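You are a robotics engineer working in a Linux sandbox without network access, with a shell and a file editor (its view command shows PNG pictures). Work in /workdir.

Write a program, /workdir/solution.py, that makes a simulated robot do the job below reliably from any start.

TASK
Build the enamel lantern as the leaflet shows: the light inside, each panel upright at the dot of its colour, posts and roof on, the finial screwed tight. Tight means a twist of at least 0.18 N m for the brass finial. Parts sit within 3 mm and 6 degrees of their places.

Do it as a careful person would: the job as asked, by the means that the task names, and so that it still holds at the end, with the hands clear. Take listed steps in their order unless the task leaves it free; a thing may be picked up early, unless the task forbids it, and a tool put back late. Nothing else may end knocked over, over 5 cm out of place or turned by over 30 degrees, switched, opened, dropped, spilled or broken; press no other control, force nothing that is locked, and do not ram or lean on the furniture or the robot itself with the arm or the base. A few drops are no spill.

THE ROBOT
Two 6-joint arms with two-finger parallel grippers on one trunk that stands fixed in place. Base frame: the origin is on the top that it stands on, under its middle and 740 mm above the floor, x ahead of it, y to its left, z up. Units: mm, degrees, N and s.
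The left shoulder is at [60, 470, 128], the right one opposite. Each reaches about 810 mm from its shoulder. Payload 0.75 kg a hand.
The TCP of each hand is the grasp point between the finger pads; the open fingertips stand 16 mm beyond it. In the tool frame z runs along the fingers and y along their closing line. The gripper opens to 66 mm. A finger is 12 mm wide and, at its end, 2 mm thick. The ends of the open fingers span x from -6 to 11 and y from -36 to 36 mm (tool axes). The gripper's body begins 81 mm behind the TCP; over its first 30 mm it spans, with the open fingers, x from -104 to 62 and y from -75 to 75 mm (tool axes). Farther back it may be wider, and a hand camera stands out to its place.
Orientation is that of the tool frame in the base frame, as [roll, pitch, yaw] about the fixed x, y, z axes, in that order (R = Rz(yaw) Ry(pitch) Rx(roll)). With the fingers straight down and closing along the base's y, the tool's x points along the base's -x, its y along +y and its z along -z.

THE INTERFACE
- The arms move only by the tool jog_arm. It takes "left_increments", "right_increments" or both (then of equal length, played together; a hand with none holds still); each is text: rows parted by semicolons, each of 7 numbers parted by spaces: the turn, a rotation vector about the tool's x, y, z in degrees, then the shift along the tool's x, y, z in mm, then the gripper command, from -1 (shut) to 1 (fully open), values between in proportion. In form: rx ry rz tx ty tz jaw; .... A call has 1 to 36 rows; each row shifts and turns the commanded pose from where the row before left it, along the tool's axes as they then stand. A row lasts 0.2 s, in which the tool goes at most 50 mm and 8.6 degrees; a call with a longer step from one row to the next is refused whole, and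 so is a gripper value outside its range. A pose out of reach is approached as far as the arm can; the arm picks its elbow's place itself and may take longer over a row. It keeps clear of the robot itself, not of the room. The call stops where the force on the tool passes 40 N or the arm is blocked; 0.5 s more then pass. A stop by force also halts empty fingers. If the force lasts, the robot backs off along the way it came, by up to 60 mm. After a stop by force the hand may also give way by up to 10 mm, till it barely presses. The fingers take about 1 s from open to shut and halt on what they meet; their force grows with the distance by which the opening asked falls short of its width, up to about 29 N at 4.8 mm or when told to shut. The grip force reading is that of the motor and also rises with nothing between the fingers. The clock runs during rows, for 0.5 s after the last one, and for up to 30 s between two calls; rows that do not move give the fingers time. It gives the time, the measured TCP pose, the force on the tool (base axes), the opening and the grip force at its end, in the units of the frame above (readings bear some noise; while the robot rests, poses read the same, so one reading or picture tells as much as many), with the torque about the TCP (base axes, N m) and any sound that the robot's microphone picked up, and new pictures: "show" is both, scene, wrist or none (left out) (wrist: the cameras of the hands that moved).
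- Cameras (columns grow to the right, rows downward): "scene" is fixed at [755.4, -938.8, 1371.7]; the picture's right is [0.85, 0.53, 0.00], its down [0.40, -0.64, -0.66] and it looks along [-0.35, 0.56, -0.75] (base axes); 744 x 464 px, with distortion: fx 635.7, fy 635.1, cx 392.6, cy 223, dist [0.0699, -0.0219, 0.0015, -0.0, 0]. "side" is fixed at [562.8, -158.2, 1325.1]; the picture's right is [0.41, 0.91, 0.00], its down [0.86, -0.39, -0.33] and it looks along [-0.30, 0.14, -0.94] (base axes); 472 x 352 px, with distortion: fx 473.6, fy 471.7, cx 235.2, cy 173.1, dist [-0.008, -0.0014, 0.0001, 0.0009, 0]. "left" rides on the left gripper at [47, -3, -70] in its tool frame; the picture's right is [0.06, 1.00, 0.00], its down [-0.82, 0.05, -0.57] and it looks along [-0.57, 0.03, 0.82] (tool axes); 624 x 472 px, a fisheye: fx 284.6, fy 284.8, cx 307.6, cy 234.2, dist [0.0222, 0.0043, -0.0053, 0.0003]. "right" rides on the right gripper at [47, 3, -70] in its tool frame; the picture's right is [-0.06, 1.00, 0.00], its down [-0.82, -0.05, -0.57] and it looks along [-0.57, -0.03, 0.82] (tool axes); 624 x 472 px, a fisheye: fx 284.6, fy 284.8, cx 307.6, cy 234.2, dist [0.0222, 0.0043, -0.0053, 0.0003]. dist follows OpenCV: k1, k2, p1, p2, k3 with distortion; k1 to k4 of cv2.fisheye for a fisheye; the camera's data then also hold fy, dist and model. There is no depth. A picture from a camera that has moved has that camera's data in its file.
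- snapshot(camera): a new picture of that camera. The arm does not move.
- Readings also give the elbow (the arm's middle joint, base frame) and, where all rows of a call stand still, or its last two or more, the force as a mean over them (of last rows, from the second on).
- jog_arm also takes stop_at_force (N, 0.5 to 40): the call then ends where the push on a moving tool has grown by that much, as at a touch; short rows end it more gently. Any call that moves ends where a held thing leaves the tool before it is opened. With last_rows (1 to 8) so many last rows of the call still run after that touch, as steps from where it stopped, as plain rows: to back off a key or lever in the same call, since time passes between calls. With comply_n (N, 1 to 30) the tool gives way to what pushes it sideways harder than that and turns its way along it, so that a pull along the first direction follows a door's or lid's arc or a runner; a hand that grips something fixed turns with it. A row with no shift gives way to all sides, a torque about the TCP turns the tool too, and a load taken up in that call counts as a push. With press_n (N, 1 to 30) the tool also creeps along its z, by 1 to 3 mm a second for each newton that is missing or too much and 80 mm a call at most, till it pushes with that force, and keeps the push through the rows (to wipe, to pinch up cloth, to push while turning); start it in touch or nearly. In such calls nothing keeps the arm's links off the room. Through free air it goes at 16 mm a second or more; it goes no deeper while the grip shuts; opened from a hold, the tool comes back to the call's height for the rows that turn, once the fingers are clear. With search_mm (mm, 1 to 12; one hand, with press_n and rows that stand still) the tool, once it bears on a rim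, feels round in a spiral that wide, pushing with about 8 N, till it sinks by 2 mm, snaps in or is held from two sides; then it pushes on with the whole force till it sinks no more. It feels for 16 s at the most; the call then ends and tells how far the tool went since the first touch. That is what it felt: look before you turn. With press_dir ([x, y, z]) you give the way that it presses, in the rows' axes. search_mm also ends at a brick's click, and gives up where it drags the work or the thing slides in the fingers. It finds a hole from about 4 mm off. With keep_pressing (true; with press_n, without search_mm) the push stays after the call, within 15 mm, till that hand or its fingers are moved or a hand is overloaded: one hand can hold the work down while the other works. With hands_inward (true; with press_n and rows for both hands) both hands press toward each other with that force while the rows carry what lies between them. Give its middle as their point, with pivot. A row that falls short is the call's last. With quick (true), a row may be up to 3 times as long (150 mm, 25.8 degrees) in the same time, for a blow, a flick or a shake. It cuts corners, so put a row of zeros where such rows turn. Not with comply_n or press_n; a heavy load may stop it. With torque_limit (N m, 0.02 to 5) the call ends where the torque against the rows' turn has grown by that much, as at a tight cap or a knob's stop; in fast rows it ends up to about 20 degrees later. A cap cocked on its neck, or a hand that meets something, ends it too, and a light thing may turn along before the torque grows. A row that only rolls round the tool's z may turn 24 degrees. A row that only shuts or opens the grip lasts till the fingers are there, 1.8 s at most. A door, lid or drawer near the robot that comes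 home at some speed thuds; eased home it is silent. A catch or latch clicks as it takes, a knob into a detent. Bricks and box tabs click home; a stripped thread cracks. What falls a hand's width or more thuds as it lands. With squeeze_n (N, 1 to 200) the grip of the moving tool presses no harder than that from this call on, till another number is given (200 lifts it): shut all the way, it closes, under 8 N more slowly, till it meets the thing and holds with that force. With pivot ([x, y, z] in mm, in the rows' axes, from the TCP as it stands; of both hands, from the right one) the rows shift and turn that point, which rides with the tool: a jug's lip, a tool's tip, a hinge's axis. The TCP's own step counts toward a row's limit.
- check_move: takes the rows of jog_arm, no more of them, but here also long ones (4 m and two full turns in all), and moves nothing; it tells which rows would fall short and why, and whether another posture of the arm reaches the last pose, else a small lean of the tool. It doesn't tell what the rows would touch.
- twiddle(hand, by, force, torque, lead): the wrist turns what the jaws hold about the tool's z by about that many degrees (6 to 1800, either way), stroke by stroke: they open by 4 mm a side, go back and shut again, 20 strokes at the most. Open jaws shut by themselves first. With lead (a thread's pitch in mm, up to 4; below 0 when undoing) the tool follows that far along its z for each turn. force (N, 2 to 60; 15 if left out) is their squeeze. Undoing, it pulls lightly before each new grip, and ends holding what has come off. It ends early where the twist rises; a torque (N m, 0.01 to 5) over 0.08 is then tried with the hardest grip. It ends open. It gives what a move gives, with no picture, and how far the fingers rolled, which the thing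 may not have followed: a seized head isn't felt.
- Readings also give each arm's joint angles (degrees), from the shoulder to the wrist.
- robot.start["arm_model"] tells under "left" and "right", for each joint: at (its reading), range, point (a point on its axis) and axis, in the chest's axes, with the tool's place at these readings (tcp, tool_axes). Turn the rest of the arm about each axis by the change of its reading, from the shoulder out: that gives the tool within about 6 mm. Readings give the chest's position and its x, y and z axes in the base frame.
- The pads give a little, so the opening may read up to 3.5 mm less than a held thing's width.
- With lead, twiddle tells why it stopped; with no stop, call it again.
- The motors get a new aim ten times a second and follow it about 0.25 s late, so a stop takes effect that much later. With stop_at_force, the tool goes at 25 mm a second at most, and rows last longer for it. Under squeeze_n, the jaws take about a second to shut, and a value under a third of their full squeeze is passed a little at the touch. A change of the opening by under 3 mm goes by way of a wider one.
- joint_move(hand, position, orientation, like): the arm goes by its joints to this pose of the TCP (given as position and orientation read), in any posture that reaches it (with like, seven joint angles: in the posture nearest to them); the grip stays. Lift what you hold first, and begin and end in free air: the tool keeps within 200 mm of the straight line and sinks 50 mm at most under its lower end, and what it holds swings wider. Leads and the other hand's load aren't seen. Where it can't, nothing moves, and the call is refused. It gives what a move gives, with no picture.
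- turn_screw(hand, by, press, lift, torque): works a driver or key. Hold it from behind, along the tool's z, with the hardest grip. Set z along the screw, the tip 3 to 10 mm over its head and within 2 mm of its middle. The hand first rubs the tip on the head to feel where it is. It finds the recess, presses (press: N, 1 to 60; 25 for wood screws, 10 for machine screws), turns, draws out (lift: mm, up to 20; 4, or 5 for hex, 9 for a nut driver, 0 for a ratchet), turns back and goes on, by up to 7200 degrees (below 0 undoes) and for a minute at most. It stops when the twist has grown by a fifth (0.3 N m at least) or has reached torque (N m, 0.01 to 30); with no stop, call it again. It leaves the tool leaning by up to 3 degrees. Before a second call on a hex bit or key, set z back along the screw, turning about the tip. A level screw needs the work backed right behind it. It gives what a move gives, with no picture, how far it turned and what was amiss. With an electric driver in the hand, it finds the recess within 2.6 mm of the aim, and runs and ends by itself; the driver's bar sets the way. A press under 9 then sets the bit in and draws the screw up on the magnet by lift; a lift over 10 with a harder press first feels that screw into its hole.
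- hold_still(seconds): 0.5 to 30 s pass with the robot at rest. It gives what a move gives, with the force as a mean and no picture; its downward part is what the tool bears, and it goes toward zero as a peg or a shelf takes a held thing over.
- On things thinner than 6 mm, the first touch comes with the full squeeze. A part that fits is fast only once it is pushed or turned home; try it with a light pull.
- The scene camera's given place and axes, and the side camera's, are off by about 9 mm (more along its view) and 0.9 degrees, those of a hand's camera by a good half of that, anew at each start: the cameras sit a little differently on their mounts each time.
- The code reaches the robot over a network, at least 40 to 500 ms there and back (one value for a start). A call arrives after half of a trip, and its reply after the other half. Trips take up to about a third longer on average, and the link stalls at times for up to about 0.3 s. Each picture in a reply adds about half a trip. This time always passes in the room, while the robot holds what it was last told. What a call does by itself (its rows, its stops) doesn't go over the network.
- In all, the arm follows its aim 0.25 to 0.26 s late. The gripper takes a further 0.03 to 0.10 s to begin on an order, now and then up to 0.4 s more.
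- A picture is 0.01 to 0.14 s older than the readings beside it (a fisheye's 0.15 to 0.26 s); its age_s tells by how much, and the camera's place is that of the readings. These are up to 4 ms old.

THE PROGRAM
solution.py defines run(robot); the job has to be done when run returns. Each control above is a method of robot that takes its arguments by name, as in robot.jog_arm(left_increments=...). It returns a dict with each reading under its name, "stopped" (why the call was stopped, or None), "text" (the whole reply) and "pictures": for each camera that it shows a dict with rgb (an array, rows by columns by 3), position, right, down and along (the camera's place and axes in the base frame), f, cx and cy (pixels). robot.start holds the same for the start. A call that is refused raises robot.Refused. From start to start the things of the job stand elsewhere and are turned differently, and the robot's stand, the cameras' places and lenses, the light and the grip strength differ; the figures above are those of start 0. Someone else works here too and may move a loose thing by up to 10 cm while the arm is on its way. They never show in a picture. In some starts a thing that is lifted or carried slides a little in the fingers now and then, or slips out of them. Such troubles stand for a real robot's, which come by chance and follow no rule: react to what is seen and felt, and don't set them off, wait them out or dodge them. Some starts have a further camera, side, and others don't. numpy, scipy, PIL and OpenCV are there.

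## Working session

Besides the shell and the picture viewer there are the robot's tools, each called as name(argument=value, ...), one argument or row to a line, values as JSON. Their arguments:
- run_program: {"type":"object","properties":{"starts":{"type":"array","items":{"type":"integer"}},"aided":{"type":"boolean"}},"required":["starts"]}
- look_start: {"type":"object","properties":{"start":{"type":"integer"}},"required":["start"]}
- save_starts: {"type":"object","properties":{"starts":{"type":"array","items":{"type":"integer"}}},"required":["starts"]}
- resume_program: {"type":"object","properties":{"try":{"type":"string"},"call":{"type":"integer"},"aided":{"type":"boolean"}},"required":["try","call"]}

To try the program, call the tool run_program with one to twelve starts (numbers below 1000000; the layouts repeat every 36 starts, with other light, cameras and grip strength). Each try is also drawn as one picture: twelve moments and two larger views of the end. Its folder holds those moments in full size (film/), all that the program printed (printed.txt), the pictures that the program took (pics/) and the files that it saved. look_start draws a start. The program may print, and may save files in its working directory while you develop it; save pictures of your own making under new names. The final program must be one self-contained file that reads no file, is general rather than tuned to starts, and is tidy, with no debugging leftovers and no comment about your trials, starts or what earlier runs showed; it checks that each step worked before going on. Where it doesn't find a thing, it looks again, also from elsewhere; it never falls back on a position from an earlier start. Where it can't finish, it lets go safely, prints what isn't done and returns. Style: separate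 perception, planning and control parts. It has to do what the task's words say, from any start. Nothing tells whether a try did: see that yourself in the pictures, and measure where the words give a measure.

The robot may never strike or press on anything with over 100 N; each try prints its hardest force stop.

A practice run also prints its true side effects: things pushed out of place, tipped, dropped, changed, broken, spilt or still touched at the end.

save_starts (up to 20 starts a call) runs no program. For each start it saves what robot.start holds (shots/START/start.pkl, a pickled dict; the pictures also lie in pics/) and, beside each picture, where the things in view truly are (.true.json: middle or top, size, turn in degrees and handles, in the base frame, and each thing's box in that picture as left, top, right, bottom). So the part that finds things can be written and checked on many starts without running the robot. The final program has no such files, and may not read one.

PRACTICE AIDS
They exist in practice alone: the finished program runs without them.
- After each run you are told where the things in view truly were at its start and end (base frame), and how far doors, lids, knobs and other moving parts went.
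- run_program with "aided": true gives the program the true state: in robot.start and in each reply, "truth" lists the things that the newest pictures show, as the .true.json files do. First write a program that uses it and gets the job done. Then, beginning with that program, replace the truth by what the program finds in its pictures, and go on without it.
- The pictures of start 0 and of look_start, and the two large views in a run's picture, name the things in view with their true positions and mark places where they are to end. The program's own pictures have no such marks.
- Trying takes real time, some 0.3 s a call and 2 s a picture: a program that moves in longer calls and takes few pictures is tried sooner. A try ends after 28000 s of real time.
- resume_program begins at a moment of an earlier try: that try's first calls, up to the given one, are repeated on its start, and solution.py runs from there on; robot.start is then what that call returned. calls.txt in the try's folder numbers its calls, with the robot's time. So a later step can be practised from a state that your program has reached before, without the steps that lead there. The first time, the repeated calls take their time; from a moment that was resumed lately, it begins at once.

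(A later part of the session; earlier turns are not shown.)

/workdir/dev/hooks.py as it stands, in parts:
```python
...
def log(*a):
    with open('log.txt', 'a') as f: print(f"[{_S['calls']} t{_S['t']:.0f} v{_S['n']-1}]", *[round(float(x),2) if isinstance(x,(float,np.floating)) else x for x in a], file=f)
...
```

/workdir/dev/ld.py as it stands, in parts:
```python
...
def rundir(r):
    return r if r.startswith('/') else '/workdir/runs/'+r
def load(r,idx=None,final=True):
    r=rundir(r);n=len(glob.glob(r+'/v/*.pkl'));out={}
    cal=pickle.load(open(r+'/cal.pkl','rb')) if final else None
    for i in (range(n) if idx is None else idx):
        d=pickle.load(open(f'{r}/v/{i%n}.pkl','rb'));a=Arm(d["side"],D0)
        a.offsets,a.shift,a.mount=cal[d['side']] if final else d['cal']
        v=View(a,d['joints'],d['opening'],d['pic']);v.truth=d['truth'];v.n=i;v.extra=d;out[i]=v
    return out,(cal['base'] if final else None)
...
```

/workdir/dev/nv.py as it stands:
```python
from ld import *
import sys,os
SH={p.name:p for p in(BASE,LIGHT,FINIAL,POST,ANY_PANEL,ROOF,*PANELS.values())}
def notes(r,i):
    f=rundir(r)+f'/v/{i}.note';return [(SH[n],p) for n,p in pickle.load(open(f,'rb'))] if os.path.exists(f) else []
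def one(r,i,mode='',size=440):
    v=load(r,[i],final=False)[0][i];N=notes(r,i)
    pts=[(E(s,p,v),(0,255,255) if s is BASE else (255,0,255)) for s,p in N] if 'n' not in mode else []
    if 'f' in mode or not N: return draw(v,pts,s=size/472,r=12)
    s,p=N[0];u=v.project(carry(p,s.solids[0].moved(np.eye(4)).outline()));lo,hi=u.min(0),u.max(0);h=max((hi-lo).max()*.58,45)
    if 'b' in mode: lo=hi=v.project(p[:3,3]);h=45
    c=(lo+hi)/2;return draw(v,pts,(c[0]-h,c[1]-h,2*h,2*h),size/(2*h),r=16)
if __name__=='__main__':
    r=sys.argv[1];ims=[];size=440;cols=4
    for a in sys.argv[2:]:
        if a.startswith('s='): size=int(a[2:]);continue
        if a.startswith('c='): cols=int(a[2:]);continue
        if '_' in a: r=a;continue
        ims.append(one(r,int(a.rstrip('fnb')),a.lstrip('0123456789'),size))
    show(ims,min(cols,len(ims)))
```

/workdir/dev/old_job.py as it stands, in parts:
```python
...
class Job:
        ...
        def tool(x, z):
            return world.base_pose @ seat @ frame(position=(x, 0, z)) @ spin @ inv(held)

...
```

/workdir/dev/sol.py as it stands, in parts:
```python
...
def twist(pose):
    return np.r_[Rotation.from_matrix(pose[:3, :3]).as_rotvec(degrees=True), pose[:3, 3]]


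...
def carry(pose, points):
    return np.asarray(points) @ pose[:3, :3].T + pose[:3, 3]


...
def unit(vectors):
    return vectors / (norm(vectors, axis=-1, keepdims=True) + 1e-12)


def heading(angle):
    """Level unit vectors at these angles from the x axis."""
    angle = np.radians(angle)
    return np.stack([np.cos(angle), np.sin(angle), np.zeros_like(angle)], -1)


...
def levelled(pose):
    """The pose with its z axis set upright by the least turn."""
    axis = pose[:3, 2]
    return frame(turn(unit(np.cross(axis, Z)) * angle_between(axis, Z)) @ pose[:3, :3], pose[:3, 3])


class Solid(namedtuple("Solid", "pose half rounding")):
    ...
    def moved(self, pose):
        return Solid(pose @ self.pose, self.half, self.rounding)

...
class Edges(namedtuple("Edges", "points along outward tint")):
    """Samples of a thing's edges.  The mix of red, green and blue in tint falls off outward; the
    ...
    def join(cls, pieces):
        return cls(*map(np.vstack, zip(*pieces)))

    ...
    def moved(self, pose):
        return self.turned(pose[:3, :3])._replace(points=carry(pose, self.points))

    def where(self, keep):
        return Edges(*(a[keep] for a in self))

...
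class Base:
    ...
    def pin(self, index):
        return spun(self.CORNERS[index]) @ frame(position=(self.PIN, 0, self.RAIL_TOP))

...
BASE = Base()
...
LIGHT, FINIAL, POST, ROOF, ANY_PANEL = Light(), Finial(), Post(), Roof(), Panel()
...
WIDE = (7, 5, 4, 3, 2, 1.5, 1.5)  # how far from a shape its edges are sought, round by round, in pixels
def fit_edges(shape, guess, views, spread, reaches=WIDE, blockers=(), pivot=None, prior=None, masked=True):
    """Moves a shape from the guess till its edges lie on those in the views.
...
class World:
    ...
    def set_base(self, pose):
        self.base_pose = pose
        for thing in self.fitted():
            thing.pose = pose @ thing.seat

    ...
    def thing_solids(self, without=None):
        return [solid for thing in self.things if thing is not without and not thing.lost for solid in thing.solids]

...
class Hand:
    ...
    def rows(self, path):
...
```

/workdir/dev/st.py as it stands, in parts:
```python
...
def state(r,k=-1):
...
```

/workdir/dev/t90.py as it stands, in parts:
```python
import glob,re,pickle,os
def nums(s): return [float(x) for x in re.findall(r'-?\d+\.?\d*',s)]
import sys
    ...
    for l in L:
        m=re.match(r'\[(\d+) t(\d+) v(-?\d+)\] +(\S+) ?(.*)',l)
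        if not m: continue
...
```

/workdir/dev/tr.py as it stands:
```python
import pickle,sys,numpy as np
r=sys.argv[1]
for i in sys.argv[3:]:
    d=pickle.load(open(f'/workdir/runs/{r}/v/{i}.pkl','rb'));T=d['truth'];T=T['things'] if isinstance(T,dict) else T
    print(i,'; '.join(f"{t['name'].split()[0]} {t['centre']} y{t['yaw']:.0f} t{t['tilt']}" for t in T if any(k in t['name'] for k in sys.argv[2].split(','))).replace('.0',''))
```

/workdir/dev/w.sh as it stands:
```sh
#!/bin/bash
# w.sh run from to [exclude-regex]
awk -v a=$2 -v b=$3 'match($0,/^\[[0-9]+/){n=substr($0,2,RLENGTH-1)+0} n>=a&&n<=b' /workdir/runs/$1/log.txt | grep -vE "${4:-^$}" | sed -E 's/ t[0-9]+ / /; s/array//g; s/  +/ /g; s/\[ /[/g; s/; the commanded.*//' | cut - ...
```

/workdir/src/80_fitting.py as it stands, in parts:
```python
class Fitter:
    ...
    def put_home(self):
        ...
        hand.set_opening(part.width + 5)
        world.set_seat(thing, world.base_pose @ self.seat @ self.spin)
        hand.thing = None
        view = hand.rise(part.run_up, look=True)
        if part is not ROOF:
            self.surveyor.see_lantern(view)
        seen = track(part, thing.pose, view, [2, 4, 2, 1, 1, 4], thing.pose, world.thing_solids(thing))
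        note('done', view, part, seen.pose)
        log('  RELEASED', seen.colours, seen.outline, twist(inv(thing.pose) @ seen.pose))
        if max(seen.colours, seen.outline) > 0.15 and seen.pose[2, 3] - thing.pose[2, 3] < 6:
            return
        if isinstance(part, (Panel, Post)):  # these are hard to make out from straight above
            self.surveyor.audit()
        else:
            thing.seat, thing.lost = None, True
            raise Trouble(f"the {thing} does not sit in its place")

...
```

```bash
cd /workdir/dev; grep -nE "leans|LEANS|MISHAP|inspect|staging" ../runs/037_start133/log.txt | cut -c1-190 | tail -22; echo; grep -E "leans|LEANS|MISHAP" ../runs/037_start142/log.txt | sed -E 's/ t[0-9]+ / /' | cut -c1-150 | tail -42
```

```text
87:[78 t326 v59] LEANS {50: 0, 110: -1}
114:[92 t391 v68] LEANS {50: 0, 110: -1, 0: 1}
136:[104 t437 v75] LEANS {50: 0, 110: -1, 0: 1, 180: -1}
141:[105 t439 v76] LEANS {50: 0, 110: 6, 0: 1, 180: 6}
169:[119 t497 v85] LEANS {50: 0, 110: 6, 0: 1, 180: 6, 290: 0}
191:[131 t546 v92] LEANS {50: 0, 110: 6, 0: 1, 180: 6, 290: 0, 230: 1}
198:[135 t560 v96] leans [(239, 0.5, 2.8), (59, -0.25, 3.3), (119, 7.0, 2.9), (299, 0.5, 2.7), (359, 0.25, 2.8), (179, 7.0, 1.5)] reds []
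200:[139 t576 v97] LEANS {50: 0, 110: -1, 0: 1, 180: 6, 290: 0, 230: 1}
202:[147 t598 v98] LEANS {50: 0, 110: -1, 0: 1, 180: 0, 290: 0, 230: 1}
206:[154 t615 v101] leans [(239, 0.25, 2.7), (59, 0.0, 2.6), (119, -0.5, 2.6), (299, 0.75, 3.2), (359, 0.5, 2.4), (179, -0.25, 1.9)] reds []
350:[234 t969 v149] LEANS {50: 0, 110: -3, 0: 1, 180: 0, 290: 0, 230: 1}
382:[250 t1032 v160] leans [(239, -1.25, 1.0), (60, -0.5, 2.5), (119, -4.5, 1.9), (299, -0.25, 1.2), (0, 0.25, 1.5), (179, -1.5, 1.2)] reds [[1.34 0.82 1.1  1.9  0.79 1.8 ]
385:[254 t1048 v161] LEANS {50: 0, 110: 2, 0: 1, 180: 0, 290: 0, 230: 1}
387:[264 t1072 v162] LEANS {50: 0, 110: 2, 0: 1, 180: 3, 290: 0, 230: 1}
388:[265 t1073 v162] LEANS {50: 0, 110: 2, 0: 1, 180: 5, 290: 0, 230: 1}
392:[269 t1085 v165] leans [(239, 0.75, 2.1), (59, -0.5, 3.8), (119, 2.0, 1.5), (299, 0.25, 1.3), (359, 0.25, 2.3), (179, 7.25, 0.5)] reds [[0.77 1.04 1.39 1.94 0.98 2.31]
394:[269 t1085 v165] MISHAP a teal panel is gone from the lantern
397:[275 t1109 v170] inspect teal panel True [118.22  61.07  74.97] [ 0.13 -0.14  0.98]
398:[275 t1109 v170] MISHAP the teal panel cannot be brought to its place from where it is
401:[277 t1118 v172] MISHAP the teal panel cannot be brought to its place from where it is
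404:[279 t1126 v174] MISHAP the teal panel cannot be brought to its place from where it is
407:[281 t1134 v176] MISHAP the teal panel cannot be brought to its place from where it is

[57 v43] LEANS {60: -1}
[74 v53] LEANS {60: -1, 120: 1}
[88 v62] LEANS {60: -1, 120: 1, 0: 1}
[89 v63] LEANS {60: -1, 120: 1, 0: 7}
[101 v70] LEANS {60: -1, 120: 1, 0: 7, 180: 6}
[113 v77] LEANS {60: -1, 120: 1, 0: 7, 180: 6, 300: -6}
[117 v81] leans [(64, -0.75, 2.6), (305, -7.0, 2.5), (125, -1.0, 1.4), (4, 7.0, 2.4), (185, 6.75, 2.2)] reds []
[128 v87] LEANS {60: -1, 120: 1, 0: 7, 180: 6, 300: -6, 240: 2}
[132 v91] leans [(244, 2.75, 2.4), (64, -0.25, 2.8), (304, -7.0, 3.3), (124, 0.25, 2.3), (4, 7.25, 2.2), (184, 6.5, 1.3)] reds []
[136 v92] LEANS {60: -1, 120: 1, 0: 7, 180: 6, 300: -6, 240: 0}
[144 v93] LEANS {60: -1, 120: 1, 0: 7, 180: 6, 300: 0, 240: 0}
[152 v94] LEANS {60: -1, 120: 1, 0: 0, 180: 6, 300: 0, 240: 0}
[154 v94] LEANS {60: -1, 120: 1, 0: -2, 180: 6, 300: 0, 240: 0}
[160 v95] LEANS {60: -1, 120: 1, 0: -2, 180: -1, 300: 0, 240: 0}
[161 v95] LEANS {60: -1, 120: 1, 0: -2, 180: 1, 300: 0, 240: 0}
[163 v95] LEANS {60: -1, 120: 1, 0: -2, 180: 5, 300: 0, 240: 0}
[167 v98] leans [(244, 0.0, 2.6), (64, -0.25, 2.9), (304, 0.25, 3.1), (124, 0.5, 2.2), (4, -2.5, 2.3), (184, 6.75, 1.3)] reds []
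[171 v99] LEANS {60: -1, 120: 1, 0: 1, 180: 5, 300: 0, 240: 0}
[179 v100] LEANS {60: -1, 120: 1, 0: 1, 180: -1, 300: 0, 240: 0}
[186 v103] leans [(244, 0.25, 2.6), (64, -0.25, 3.0), (304, -0.0, 3.1), (124, 0.25, 2.2), (4, 0.0, 2.2), (184, -0.75, 1.3)] reds []
[219 v121] LEANS {60: -1, 120: 1, 0: 1, 180: -7, 300: 0, 240: 0}
[256 v143] LEANS {60: -1, 120: -4, 0: 1, 180: -7, 300: 0, 240: 0}
[263 v149] leans [(244, 0.25, 0.9), (65, -0.0, 2.5), (304, 0.5, 1.0), (125, -4.0, 2.2), (5, -0.25, 1.9), (185, -6.75, 1.4)] reds [[2.03 1.32 0.95 2.16
[267 v150] LEANS {60: -1, 120: 0, 0: 1, 180: -7, 300: 0, 240: 0}
[268 v150] LEANS {60: -1, 120: -3, 0: 1, 180: -7, 300: 0, 240: 0}
[270 v150] LEANS {60: -1, 120: -5, 0: 1, 180: -7, 300: 0, 240: 0}
[275 v151] LEANS {60: -1, 120: -5, 0: 1, 180: -1, 300: 0, 240: 0}
[282 v154] leans [(245, 0.75, 1.8), (65, -0.5, 3.9), (304, 0.75, 1.2), (125, -5.0, 1.3), (5, 0.25, 2.5), (185, 0.25, 1.0)] reds [[2.13 1.33 1.04 2.25 
[286 v155] LEANS {60: -1, 120: 0, 0: 1, 180: -1, 300: 0, 240: 0}
[293 v158] leans [(244, 0.75, 1.6), (64, -0.0, 2.7), (304, 2.0, 1.0), (125, 0.25, 1.9), (4, 0.75, 1.9), (185, -0.5, 1.2)] reds [[2.1  1.51 1.2  2.09 1
[298 v159] LEANS {60: -1, 120: 0, 0: 1, 180: -1, 300: -2, 240: 0}
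[304 v162] leans [(245, 0.75, 1.4), (64, -0.25, 2.6), (305, -3.5, 1.1), (124, 0.25, 1.9), (4, 0.5, 1.8), (184, -0.5, 1.2)] reds [[2.07 1.37 1.25 2.07 
[308 v163] LEANS {60: -1, 120: 0, 0: 1, 180: -1, 300: 0, 240: 0}
[315 v166] leans [(244, 1.0, 1.5), (64, -0.0, 2.6), (304, 1.5, 1.0), (124, 0.0, 1.9), (4, 1.25, 1.8), (184, -0.75, 1.2)] reds [[2.06 1.35 1.17 2.08 1.
[320 v167] LEANS {60: -1, 120: 0, 0: 1, 180: -1, 300: -2, 240: 0}
[326 v170] leans [(244, 1.0, 1.6), (65, -0.5, 2.6), (304, -4.0, 0.9), (125, 0.5, 1.9), (5, 0.75, 1.8), (185, -0.25, 1.3)] reds [[2.08 1.25 1.17 2.1  1
[331 v171] LEANS {60: -1, 120: 0, 0: 1, 180: -1, 300: 0, 240: 0}
[337 v174] leans [(244, -1.0, 1.4), (64, -0.0, 2.6), (304, 2.25, 1.0), (124, 0.25, 1.9), (4, 1.5, 1.8), (184, -0.5, 1.3)] reds [[2.08 1.34 1.2  2.07 1
[353 v176] MISHAP a panel does not stay upright
[358 v181] leans [(244, -2.5, 0.9), (64, -0.0, 2.5), (304, 0.25, 1.2), (124, 0.25, 2.4), (4, 0.0, 1.7), (184, 0.25, 1.6)] reds [[2.06 1.23 1.3  2.13 1
[369 v185] leans [(244, 1.0, 1.6), (64, -0.25, 2.7), (304, 1.0, 1.0), (124, 0.0, 1.9), (4, 1.25, 1.8), (184, -0.5, 1.3)] reds [[2.08 1.43 1.22 2.09 1.
[425 v215] LEANS {60: -1, 120: 0, 0: -1, 180: 1, 300: 0, 240: 0}
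```

```bash
cd /workdir/dev; cat ld.py st.py; python3 nv.py 037_start133 163f 164f 165f 037_start142 164f 165f 166f s=420 c=3
```

```text
from sol import *
import sol,pickle,glob,time
np.set_printoptions(precision=2,suppress=True,linewidth=200)
D0=pickle.load(open('/workdir/shots/0/start.pkl','rb'))
def rundir(r):
    return r if r.startswith('/') else '/workdir/runs/'+r
def load(r,idx=None,final=True):
    r=rundir(r);n=len(glob.glob(r+'/v/*.pkl'));out={}
    cal=pickle.load(open(r+'/cal.pkl','rb')) if final else None
    for i in (range(n) if idx is None else idx):
        d=pickle.load(open(f'{r}/v/{i%n}.pkl','rb'));a=Arm(d["side"],D0)
        a.offsets,a.shift,a.mount=cal[d['side']] if final else d['cal']
        v=View(a,d['joints'],d['opening'],d['pic']);v.truth=d['truth'];v.n=i;v.extra=d;out[i]=v
    return out,(cal['base'] if final else None)
def ortho(v,z,low,high,res=2):
    xs=np.arange(high[0],low[0],-res);ys=np.arange(high[1],low[1],-res)
    P=np.stack(np.meshgrid(xs,ys,[z],indexing='ij'),-1)[:,:,0]*1.
    uv=v.project(P);return (sample(v.rgb,uv)*sample(v.clear,uv)[...,None]).astype(np.uint8)
def draw(v,pts=(),box=None,s=1,gamma=.75,label=None,r=14):
    im=v.rgb
    if box is None: box=(0,0,im.shape[1],im.shape[0])
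    M=np.array([[s,0,-box[0]*s],[0,s,-box[1]*s]],float)
    c=cv2.warpAffine(im.astype(np.uint8),M,(int(round(box[2]*s)),int(round(box[3]*s))),flags=cv2.INTER_CUBIC);c=(255*(c/255.)**gamma).astype(np.uint8)
    for P,col in pts:
        if len(P):
          for q in (v.project(np.asarray(P,float).reshape(-1,3))-box[:2])*s:
            if np.all(abs(q)<5000): cv2.circle(c,(int(q[0]*16),int(q[1]*16)),r,col,-1,cv2.LINE_AA,4)
    cv2.putText(c,str(getattr(v,'n','') if label is None else label),(3,14),0,.5,(255,255,0),1)
    return c
def zoom(v,centre,radius,pts=(),size=330,**k):
    u=v.project(np.array(centre,float));h=radius/norm(v.eye-centre)*290
    return draw(v,pts,(u[0]-h,u[1]-h,2*h,2*h),size/(2*h),**k)
def show(ims,cols=3):
    h=max(i.shape[0] for i in ims);w=max(i.shape[1] for i in ims);S=np.zeros((h*((len(ims)+cols-1)//cols),w*cols,3),np.uint8)
    for k,i in enumerate(ims): S[k//cols*h:k//cols*h+i.shape[0],k%cols*w:k%cols*w+i.shape[1]]=i
    cv2.imwrite('/workdir/pics/m.png',S[...,::-1])
def E(shape,pose,v): return carry(pose,shape.edges(carry(inv(pose),v.eye)).points)
from ld import *
P={p.name:p for p in (LIGHT,FINIAL,POST,ROOF,*PANELS.values())}
def state(r,k=-1):
    fs=sorted(glob.glob(rundir(r)+'/m/*.pkl'),key=lambda f:int(f.split('/')[-1][:-4]))
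    st=pickle.load(open(fs[k] if k<20 else f'{rundir(r)}/m/{k}.pkl','rb'))
    w=World();w.base_pose,w.dots,w.clutter=st['base'],st['dots'],[Solid(*s) for s in st['clutter']]
    w.things=[Thing(**{k: v for k, v in dict(t, part=P[(t.get('colour', '') + ' ' + t['part']).strip()]).items() if k != 'colour'}) for t in st['things']]
    A={};w.spots=st.get('spots',np.load('/workdir/dev/spots.npy'))
    for s,h in st['hands'].items():
        a=A[s]=Arm(s,D0);a.offsets,a.shift,a.mount=h[:3];a.at=h[3]
    return w,A
```

View /workdir/pics/m.png

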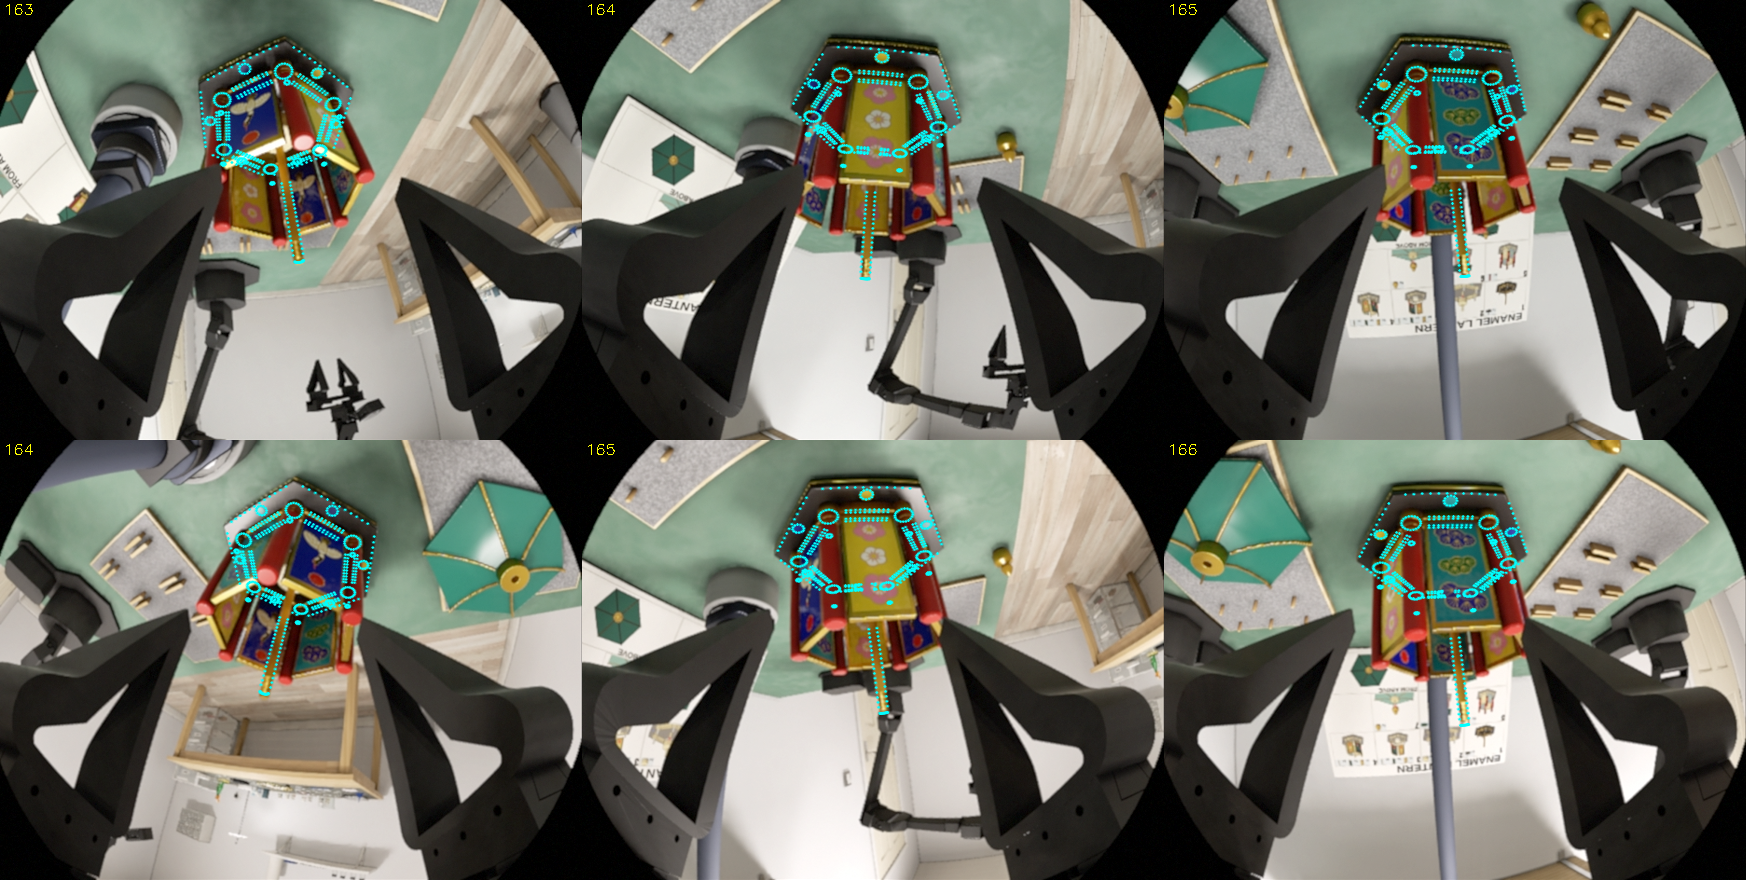

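```bash
cd /workdir/dev; python3 sm.py '037*' | grep -E "==|post" | sed -E 's/\([-0-9., ]+\)/./g; s/ b[0-9.]+\/[0-9]+$//; s/^[0-9]+ v[0-9]+ //; s/post [.0-9]+\/[.0-9]+ //; s/ \././g; s/ R[-0-9.]+\/[-0-9.]+//; s/\[[0-9]+ v[0-9]+ leans[-0-9 ]+\]//g' | tr '\n' '|' | sed 's/==/\n/g' | cut -c1-330; echo; grep -n "MISHAP" ../runs/037_start128/log.txt
```

```text
 037_start126|  147 v92 L26...... T16. H12.8|L25.... T15. H11.1|L15... T16. H12.3|L25... T16. H13.9|L35... T18. H14.3|L35... T16. H12.4|
 037_start128|  149 v101 L36...... T19. H21.0. H21.7. H20.3 !!163 v111 the post does not go all the way in|L25.... T17. H10.1|L26... T17. H13.2|L25.... T16. H11.7|L35... T18. H11.9|L35..... T20.. T16. H10.5  !!259 v171 a post is gone from the lantern|<staging left [210. 120.   0.] 90.0>279 v180 post.82/.62 L25.... T17. H11.6|
 037_start131|  141 v91 L25... T15. H14.3|L25..... T17. H11.7|L25... T16. H11.2|L25... T17. H14.0|L25... T16. H12.0|L35... T16. H12.2|
 037_start132|  160 v102 L25... T15. H13.5|L25.... T18. H12.8|L25... T14. H10.3|L26... T17. H15.7|L25... T16. H12.4|L35... T17. H11.3|
 037_start133|  157 v102 L25... T14. H11.7|L25...... T17. H11.8|L1..... T18. H14.9|L25.... T17. H9.9|L26... T16. H11.4|L36.... T22... T22.. T22.. T18. H12.1|
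 037_start134|  143 v88 L25...... T18. H13.3|L25... T17. H11.8|L25...... T17. H10.2|L25... T16. H9.5|L35...... T16. H10.2|L35... T18. H13.4|
 037_start135| 132 v91 L26..... T20.... T17. H14.9|L25... T17. H11.2|L15... T22... T15. H10.6|L26... T17. H12.1|L25..... T16. H11.6|L35.... T17. H10.3|
 037_start137|  149 v94 L25...... T15. H11.8|L26... T17. H14.7|L25... T15. H11.8|L26... T18. H11.4|L35.... T17. H12.2|L36... T18. H11.4|
 037_start138|     196 v106 L25...... T22.. T18. H10.8|L25.... T17. H11.5|L15..... T15. H10.8|L25... T16. H12.2|L35... T16. H13.1|L35... T17. H12.8|
 037_start139| 130 v86 L26... T16. H9.8|w L26.... T17. H13.2|L15..... T15. H10.7|L25... T16. H11.6|L35.... T18. H10.0|L36.... T16. H11.0|
 037_start141|   180 v97 L26... T17. H11.9|L25... T16. H10.5|L25... T16. H10.1|L25..... T16. H12.2|L35..... T15. H12.1|L36.... T19. H13.0|
 037_start142|   189 v104 L25... T16. H11.5|L25... T17. H14.6|L15.... T16. H12.0|L26... T18. H12.1|L35... T17. H11.2|L35... T17. H12.3|

241:[163 t669 v111] MISHAP the post does not go all the way in
421:[259 t1076 v171] MISHAP a post is gone from the lantern
```

```bash
cd /workdir/dev; ./w.sh 037_start128 149 178 'LEANS' 140 | grep -v " base " | head -50; for v in 106 107 108 109 110 111 112 113 114 115 116 117 118 119 120; do python3 tr.py 037_start128 post $v | tr ';' '\n' | grep -vE "\[(95|40), (195|255|315), 6[23]\]" | tr '\n' ' '; echo; done
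```

```text
[149 v101] pick post 0.8 0.89 [0.12 0.35 -0.01 -1.31 0.71 -2.3 ]
[150 v101] at grasp [-0.02 0.1 0.12 -0.34 0.55 0.77]
[152 v102] held 14.5 0.72 0.63 [61.36 -0.39 88.6 ] [0.26 -0.62 0.79]
[152 v102] insert post left [59.14 36.67 58.99 37.87 71.1 -76.34] 35.63
[153 v103] held 14.5 0.72 0.59 [61.44 -0.45 88.3 ] [0.02 -0.1 0.2 ]
[153 v103] seen [14.49 2.93 44.26]
[154 v104] held 14.5 0.66 0.62 [61.52 -0.61 88.24] [0.12 -0.06 0.01]
[154 v104] seen [6.46 0.61 31.91]
[155 v105] held 14.5 0.65 0.55 [61.41 -0.53 88.31] [-0.06 0.11 0.01]
[155 v105] seen [1.04 -0.56 28.92]
[156 v106] held 14.5 0.69 0.54 [60.58 -0.42 88.97] [-0.05 0.58 -0.06]
[156 v106] seen [-1.48 -1.71 24.72]
[157 v107] held 14.5 0.74 0.6 [61.36 -0.56 88.31] [0.07 -0.48 0.09]
[157 v107] seen [1.47 0.09 27.64]
[158 v108] held 14.5 0.74 0.59 [61.2 -0.51 88.55] [-0.03 0. -0.1 ]
[158 v108] seen [-0.46 0.1 28.42]
[159 v108] tried [1.25 0.78 19.34] [5.0, -8.8, 5.5]
[160 v109] held 14.5 0.75 0.56 [62. -1. 87.89] [0.25 -0.55 0.07]
[160 v109] seen [0.65 1.04 20.98]
[160 v109] home [0.65 1.04 20.98] [-5.6, 9.6, 2.4] 0.57
[161 v110] held 14.5 0.75 0.6 [63.02 -1.63 87.03] [0.38 -0.76 0.09]
[161 v110] seen [2.97 2.25 21.66]
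[161 v110] home [2.97 2.25 21.66] [3.0, -5.2, 5.5] -0.5
[162 v111] held 14.6 0.73 0.52 [62.63 -2.57 87.1 ] [0.54 0.36 0.16]
[162 v111] seen [2.14 -2.94 20.3 ]
[162 v111] home [2.14 -2.94 20.3 ] [3.9, -4.0, 10.9] 1.83
[163 v111] MISHAP the post does not go all the way in
[163 v111] MARK
[166 v113] find lantern [-0.21 -0.2 1.26 -2.91 4.88 -4.23]
[166 v113] insert post left [58.96 36.25 60.67 39.34 69.68 -78.6 ] 36.55
[167 v114] held 13.9 0.72 0.56 [62.74 -0.63 87.64] [-1.07 0.58 -0.44]
[167 v114] seen [15.25 3.5 42.39]
[168 v115] held 13.9 0.63 0.5 [62.65 -0.26 87.55] [-0.26 0.27 0.13]
[168 v115] seen [6.74 2.03 31.79]
[169 v116] held 13.9 0.6 0.56 [63.36 -0.5 86.79] [0.14 -0.31 0.2 ]
[169 v116] seen [-0.64 -1.07 24.15]
[170 v117] held 13.9 0.58 0.54 [63.38 -0.71 86.76] [0.14 0.02 0.02]
[170 v117] seen [-1.45 -1.01 25.54]
[171 v118] held 14.2 0.73 0.53 [63.71 -0.11 86.64] [-0.38 -0.39 -0.09]
[171 v118] seen [0.24 1.22 28.43]
[172 v118] tried [3.24 -0.38 21.78] [2.7, -5.2, 4.9]
[174 v119] held 14.2 0.66 0.62 [63.33 0.68 86.78] [-0.46 0.3 0.11]
[174 v119] seen [8.61 1.22 29.2 ]
[175 v120] held 14.2 0.71 0.52 [63. 0.86 87.03] [-0.14 0.24 -0.01]
[175 v120] seen [0.29 -0.04 29.79]
[176 v120] tried [2.3 -0.6 21.83] [5.9, -8.8, 7.4]
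[178 v121] held 14.2 0.65 0.56 [63.61 0.27 86.5 ] [0.39 -0.43 0.07]
[178 v121] seen [8.29 2.94 29.74]
 red [255, -82, 111] y142 t1 
 red [257, -84, 114] y141 t1 
 red [257, -82, 116] y142 t0 
 red [258, -83, 106] y142 t1 
 red [259, -84, 106] y142 t0 
 red [257, -84, 107] y144 t1 
 red [436, 30, 102] y152 t7 
 red [82, 125, 108] y-88 t6 
 red [263, -95, 125] y151 t1 
 red [258, -87, 113] y150 t1 
 red [253, -82, 107] y151 t2 
 red [254, -81, 109] y151 t1 
 red [256, -82, 113] y151 t0 
 red [258, -90, 113] y152 t0 
 red [255, -83, 114] y153 t0 
```

```bash
cd /workdir/dev; ./w.sh 037_start128 152 182 'LEANS' 140 | grep " base " | head -30; cat > t91.py <<'E'
from ld import *
import sys
r=sys.argv[1]
for i in map(int,sys.argv[2:]):
    import os
    d=pickle.load(open(rundir(r)+f'/v/{i}.pkl','rb'));T=d['truth'];T=T['things'] if isinstance(T,dict) else T
    f=rundir(r)+f'/v/{i}.note'
    N=pickle.load(open(f,'rb')) if os.path.exists(f) else []
    print(i,[(n,twist(p).round(1).tolist()) for n,p in N],[t['centre'] for t in T if 'base' in t['name']])
E
python3 t91.py 037_start128 100 103 104 105 106 107 108 109 114 116 118 120; python3 nv.py 037_start128 103f 106f 108f s=560 c=3
```

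```text
[153 v103] base 0.67 25.54 46 [0.07 0.22 -0.05 -1.58 -0.1 -0.72]
[154 v104] base 0.57 39.43 80 [0.06 0.11 0.19 -0.56 0.88 -1.39]
[155 v105] base 0.71 46.74 85 [0.53 0.25 -0.23 1.61 -0.73 2.31]
[156 v106] base 0.64 37.74 87 [-0.01 0.11 -1.47 1.52 -2.94 2.49]
[157 v107] base 0.49 31.71 83 [-0.17 -0.58 1.53 0.05 1.81 0.68]
[158 v108] base 0.65 36.22 80 [0.26 0.36 -0.41 -0.09 -0.98 0.5 ]
[160 v109] base 0.52 29.69 85 [-0.2 -0.15 -0.55 0.15 0.07 -2.02]
[161 v110] base 0.46 29.38 81 [-0.09 -0.04 0.87 -0.85 1.6 -0.64]
[162 v111] base 0.58 30.74 74 [0.27 0.24 -1.31 1.16 -2.86 1.29]
[167 v114] base 0.65 24.77 48 [-0.49 0.06 -0. -0.81 -1.54 -0.2 ]
[168 v115] base 0.49 34.17 80 [0.11 -0. 0.34 -0.28 1.04 -0.86]
[169 v116] base 0.54 34.51 81 [-0.29 0. -0.01 1.25 -0.75 1.7 ]
[170 v117] base 0.52 32.61 83 [0.75 0.24 -0.31 0.87 -0.97 1.4 ]
[171 v118] base 0.56 35.58 81 [-0.2 -0.23 0.19 0.2 0.22 0.72]
[174 v119] base 0.49 23.74 61 [-0.19 -0.24 0.1 -0.96 0.34 -1.09]
[175 v120] base 0.47 31.6 83 [0.19 0.22 -0.14 0.82 -0.32 1.11]
[178 v121] base 0.47 27.62 75 [-0.13 -0.24 0.07 -0.79 0.69 -1.91]
[179 v122] base 0.49 33.11 82 [0.18 0.18 -0.14 0.94 -1.18 2.49]
[180 v123] base 0.43 25.61 82 [-0.06 0.06 -0.13 -0.04 -0.03 -0.9 ]
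100 [('base', [0.1, -0.3, 52.0, 230.3, -19.0, 1.9])] [[228.0, -22.0, 94.0]]
103 [('base', [0.0, -0.0, 52.0, 229.4, -20.3, 1.2])] [[228.0, -22.0, 94.0]]
104 [('base', [0.0, 0.1, 52.2, 228.3, -20.2, -0.2])] [[228.0, -22.0, 94.0]]
105 [('base', [0.4, 0.6, 51.9, 229.9, -19.4, 2.1])] [[228.0, -22.0, 94.0]]
106 [('base', [0.3, 0.7, 50.5, 233.2, -20.0, 4.6])] [[228.0, -22.0, 94.0]]
107 [('base', [0.5, 0.0, 52.0, 231.8, -18.8, 5.3])] [[228.0, -22.0, 94.0]]
108 [('base', [0.5, 0.5, 51.6, 232.5, -19.5, 5.8])] [[228.0, -21.0, 94.0]]
109 [('base', [0.4, 0.3, 51.0, 232.5, -19.4, 3.7])] [[228.0, -22.0, 94.0]]
114 [('base', [-0.1, 0.1, 51.8, 228.8, -20.6, 0.0])] [[228.0, -22.0, 94.0]]
116 [('base', [-0.3, 0.0, 52.2, 229.2, -19.7, 0.9])] [[228.0, -22.0, 94.0]]
118 [('base', [0.2, 0.3, 52.1, 230.4, -19.3, 3.0])] [[228.0, -22.0, 94.0]]
120 [('base', [0.3, 0.2, 52.0, 230.3, -19.4, 3.0])] [[228.0, -22.0, 94.0]]
```

View /workdir/pics/m.png

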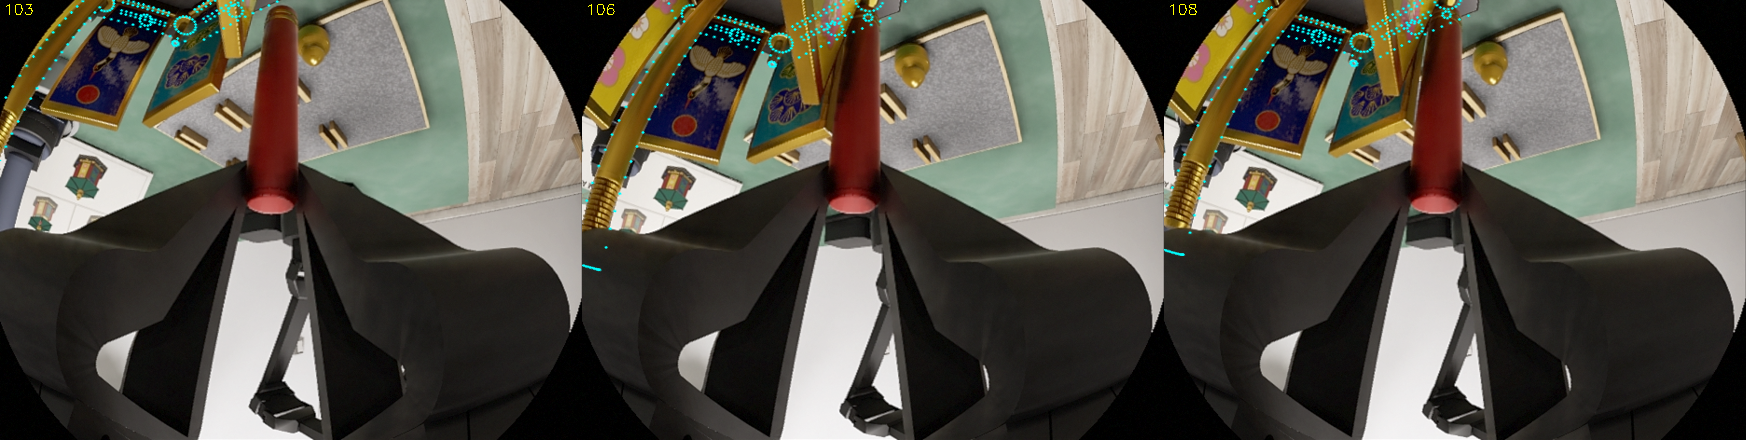

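```bash
cd /workdir/dev; cat t87.py; echo ------; cat t88.py; python3 - <<'E'
import pickle
d=pickle.load(open('/workdir/runs/037_start128/v/108.pkl','rb'));T=d['truth'];T=T['things'] if isinstance(T,dict) else T
print(T[0]);print([t for t in T if 'post' in t['name']][:1])
E
```

```text
from t84 import *
from st import *
import multiprocessing as mp,os
cv2.setNumThreads(1)
def heldpose(h):
    ax=unit(PAD-h);return frame(np.c_[unit(np.cross(Y,ax)),unit(np.cross(ax,np.cross(Y,ax))),ax],h)
def markbefore(run,v):
    best=None
    for l in open(rundir(run)+'/log.txt'):
        m=re.match(r'\[(\d+) t\d+ v(\d+)\] MARK',l)
        if m and int(m[2])<v: best=int(m[1])
    return best
def one(c):
    w,A=state(c['run'],markbefore(c['run'],c['steps'][0]['v']));H=heldpose(c['steps'][0]['held']);out=[]
    w.things=[t for t in w.things if t.seat is not None]
    for k,s in enumerate(c['steps']):
        v=load(c['run'],[s['v']],final=False)[0][s['v']];pads=v.tool@frame(position=PAD);bl=w.solids()
        seen,slid=(track(POST,v.tool@H,v,g,pads,bl) for g in (POST.give,np.maximum(POST.give,(0,5,0,5,0,7))))
        wide=slid.outline>max(seen.outline+.15,.5*(k>1))
        if wide: seen=slid
        H=inv(v.tool)@seen.pose;N=notes(c['run'],s['v'])
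        f=unit(-v.tool[:3,0]*[1,1,0]);M=np.array([f,np.cross(f,Z),Z]);off=np.full(3,np.nan)
        if N and N[0][0] is BASE and 'seen' in s:
            w.set_base(N[0][1]);pins=[(w.base_pose@BASE.pin(j))[:3,3] for j in range(6)];off=M@min((seen.pose[:3,3]-p for p in pins),key=norm)
        T=[t for t in (v.truth['things'] if isinstance(v.truth,dict) else v.truth) if 'red' in t['name']];t=max(T,key=lambda t:t['centre'][2])
        out.append(dict(s,new=H[:3,3],off=off,wide=wide,d=M@v.tool[:3,:3]@(H[:3,3]-s['held']),tilt=angle_between(seen.pose[:3,2],Z),ttilt=t['tilt'],sc=seen[1:]))
    return dict(c,steps=out)
if __name__=='__main__':
    with mp.Pool(2) as p: R=p.map(one,cases())
    pickle.dump(R,open('t87.pkl','wb'))
------
from ld import *
R=pickle.load(open('t87.pkl','rb'))
jn,jo,home,d=[],[],{25:[],35:[],15:[],5:[]},[]
for c in R:
    S=c['steps'];tr=[k for k,s in enumerate(S) if 'tried' in s]
    if not tr: continue
    for a,b in zip(S[1:tr[0]],S[2:tr[0]+1]):
        jn.append(norm(b['new']-a['new']));jo.append(norm(b['held']-a['held']))
        if jn[-1]>1.2: print('jump',c['run'],b['v'],b['new']-a['new'],b['d'],b['wide'],b['sc'])
    d.append(S[tr[0]]['d'])
    if len(tr)==1 and 'home' in S[-1]: home[int(c['lean']//10*10+5)].append(np.r_[S[-1]['off'],S[-1]['d'],S[tr[0]]['off']])
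    if len(tr)>1: print(c['run'],S[0]['v'],' '.join(f"({s['off'][0]:.1f},{s['off'][1]:.1f})T{s['tried'][2]:.0f} t{s['tilt']:.0f}/{s['ttilt']}" for s in S if 'tried' in s),S[-1]['off'])
print('jitter new',np.percentile(jn,[50,90,99]),'old',np.percentile(jo,[50,90,99]));print('d',np.mean(d,0),np.std(d,0))
for k,h in home.items():
    if h: print(k,len(h),np.nanmean(h,0),np.nanstd(h,0))
{'name': 'lantern base', 'centre': [228.0, -21.0, 94.0], 'size': [188.0, 163.0, 187.0], 'yaw': 172.0, 'tilt': 0, 'foot_top_z': [0.0, 187.0]}
[{'name': 'red lantern post', 'centre': [95.0, 195.0, 63.0], 'size': [16.0, 16.0, 105.0], 'yaw': 90.0, 'tilt': 0, 'foot_top_z': [10.0, 115.0]}]
```

```bash
cd /workdir/dev; cat > t92.py <<'E'
from st import *
import re,os,sys,multiprocessing as mp
cv2.setNumThreads(1)
def nums(s): return [float(x) for x in re.findall(r'-?\d+\.?\d*',s)]
def cases(globs,kind='post'):
    out=[]
    for d in sorted(sum((glob.glob('/workdir/runs/'+g) for g in globs),[])):
        cur=None;mk=None;last=None;held=None
        for l in open(d+'/log.txt'):
            m=re.match(r'\[(\d+) t(\d+) v(-?\d+)\] +(\S+) ?(.*)',l)
            if not m: continue
            c,t,v,k,rest=m.groups();v=int(v)
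            if k=='MARK': mk=int(c);cur=None
            if k=='base' and cur is None: last=v
            if k=='insert' and kind in rest: cur=dict(run=d,mark=mk,lean=nums(rest)[-1],steps=[],last=last);out.append(cur)
            if cur is None: continue
            if k=='held': held=np.array(nums(rest)[3:6])
            if k=='seen': cur['steps'].append(dict(v=v,held=held,seen=np.array(nums(rest))))
            if k=='tried' and cur['steps']: cur['steps'][-1]['tried']=nums(rest)[2]
            if k in('RELEASED','MISHAP'): cur=None
    return [c for c in out if c['steps']]
def things(v): T=v.truth;return T['things'] if isinstance(T,dict) else T
class WithPosts:
    def __init__(s,seats,top): s.seats=seats;s.top=top
    def edges(s,eye):
        P=[]
        for seat in s.seats:
            e=POST.edges(carry(inv(seat),eye));e=e.where(e.points[:,2]<s.top).moved(seat);P.append(e)
        return Edges.join([BASE.edges(eye)]+P)
def fitv(w,v,var,anchor):
    prior=levelled(w.base_pose);sp=[.4,.4,1,3,3,2];shape=BASE;bl=w.thing_solids();guess=w.base_pose
    if 'z' in var: prior[2,3]=0
    if 'Z' in var: prior[2,3]=0;sp[5]=1
    if 'a' in var: prior=anchor
    if 'y' in var: sp[2]=.5
    if 'A' in var: prior=anchor;sp=[.4,.4,.5,2,2,1]
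    if 'g' in var: guess=prior
    return fit_edges(shape,guess,[v],sp,(9,*WIDE),bl,prior=prior)
VARS=sys.argv[1].split(',') if len(sys.argv)>1 else []
def one(c):
    w,A=state(c['run'],c['mark']);w.things=[t for t in w.things if t.seat is not None]
    f=c['run']+f"/v/{c['last']}.note";N=pickle.load(open(f,'rb'));start=N[0][1] if N[0][0]=='base' else w.base_pose
    V=load(c['run'],[s['v'] for s in c['steps']],final=False)[0];R={}
    for var in VARS:
        w.set_base(start);rows=[];anchor=levelled(start);anchor[2,3]=0
        for s in c['steps']:
            v=V[s['v']];fit=fitv(w,v,var,anchor)
            if fit.confirms: w.set_base(fit.pose)
            foot=carry(v.tool,s['held']);T=things(v);b=[t for t in T if 'base' in t['name']];p=[t for t in T if 'post' in t['name']]
            if not b or not p: continue
            b=b[0];p=min(p,key=lambda t:norm(np.array(t['centre'])-foot-52*Z))
            pins=np.array(b['centre'])*[1,1,0]+66*heading(b['yaw']+np.arange(0,360,60))+29*Z
            tr=min((np.array(p['centre'])-52.5*Z-q for q in pins),key=norm)
            es=min((foot-(w.base_pose@BASE.pin(j))[:3,3] for j in range(6)),key=norm)
            fw=unit(-v.tool[:3,0]*[1,1,0]);M=np.array([fw,np.cross(fw,Z),Z])
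            if norm(tr[:2])<12 and tr[2]<36: rows.append(np.r_[M@(es-tr),fit.share,fit.confirms,fit.refutes,c['lean'],s['v']])
        R[var]=np.array(rows).reshape(-1,8)
    return c['run'][-8:],R
if __name__=='__main__':
    with mp.Pool(2) as p: R=p.map(one,cases(['037*']))
    for var in VARS:
        a=np.vstack([r[var] for _,r in R])
        for lo,hi in ((0,20),(20,30),(30,50)):
            b=a[(a[:,6]>lo)&(a[:,6]<hi)];e=norm(b[:,:2],axis=1)
            print(f'{var:4s}',lo,len(b),'mean',b[:,:3].mean(0),'sd',b[:,:3].std(0),'xy90/max',np.percentile(e,[90,100]),'conf',b[:,4].mean().round(2),'ref',b[:,5].sum())
E
time python3 t92.py 0,z,Z,Zy,a,A,Ag
```

```text
0    0 28 mean [ 1.02  0.39 -1.31] sd [1.18 0.47 1.19] xy90/max [2.5  4.02] conf 1.0 ref 0.0
0    20 178 mean [ 0.83 -0.14 -1.2 ] sd [1.05 0.71 0.9 ] xy90/max [2.25 5.73] conf 1.0 ref 0.0
0    30 98 mean [ 2.03  0.32 -2.09] sd [2.11 1.43 1.45] xy90/max [ 5.1  11.79] conf 0.9 ref 0.0
z    0 28 mean [ 1.02  0.39 -1.31] sd [1.18 0.47 1.18] xy90/max [2.5  4.01] conf 1.0 ref 0.0
z    20 178 mean [ 0.84 -0.14 -1.24] sd [1.06 0.72 0.86] xy90/max [2.38 5.74] conf 1.0 ref 0.0
z    30 98 mean [ 1.98  0.17 -1.89] sd [2.57 1.5  1.57] xy90/max [ 5.72 12.41] conf 0.87 ref 0.0
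Z    0 28 mean [ 1.02  0.39 -1.33] sd [1.17 0.47 1.14] xy90/max [2.5 4. ] conf 1.0 ref 0.0
Z    20 178 mean [ 0.83 -0.12 -1.2 ] sd [1.06 0.72 0.83] xy90/max [2.36 5.72] conf 1.0 ref 0.0
Z    30 98 mean [ 1.62  0.15 -1.54] sd [1.52 1.04 0.73] xy90/max [3.93 9.53] conf 0.87 ref 0.0
Zy   0 28 mean [ 1.02  0.39 -1.33] sd [1.17 0.47 1.14] xy90/max [2.5 4. ] conf 1.0 ref 0.0
Zy   20 178 mean [ 0.85 -0.13 -1.26] sd [1.04 0.72 0.78] xy90/max [2.3  5.72] conf 1.0 ref 0.0
Zy   30 98 mean [ 1.51  0.11 -1.44] sd [1.42 0.99 0.71] xy90/max [3.56 8.02] conf 0.85 ref 0.0
a    0 28 mean [ 1.02  0.39 -1.31] sd [1.18 0.47 1.18] xy90/max [2.5 4. ] conf 1.0 ref 0.0
a    20 178 mean [ 0.83 -0.14 -1.24] sd [1.07 0.72 0.86] xy90/max [2.36 5.73] conf 1.0 ref 0.0
a    30 98 mean [ 1.84  0.27 -1.85] sd [1.76 1.34 1.22] xy90/max [ 4.31 10.14] conf 0.9 ref 0.0
A    0 28 mean [ 1.02  0.39 -1.32] sd [1.17 0.47 1.13] xy90/max [2.49 4.  ] conf 1.0 ref 0.0
A    20 178 mean [ 0.85 -0.12 -1.28] sd [1.05 0.72 0.79] xy90/max [2.38 5.72] conf 1.0 ref 0.0
A    30 98 mean [ 1.53  0.14 -1.46] sd [1.29 0.93 0.67] xy90/max [3.44 6.06] conf 0.85 ref 0.0
Ag   0 28 mean [ 1.03  0.39 -1.34] sd [1.19 0.47 1.16] xy90/max [2.53 4.07] conf 1.0 ref 0.0
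Ag   20 178 mean [ 0.84 -0.12 -1.25] sd [1.02 0.71 0.8 ] xy90/max [2.35 5.02] conf 1.0 ref 0.0
Ag   30 98 mean [ 1.48  0.13 -1.49] sd [1.2  0.85 0.64] xy90/max [3.3  5.15] conf 0.85 ref 0.0
real	0m19.709s
user	0m37.063s
sys	0m0.463s
```

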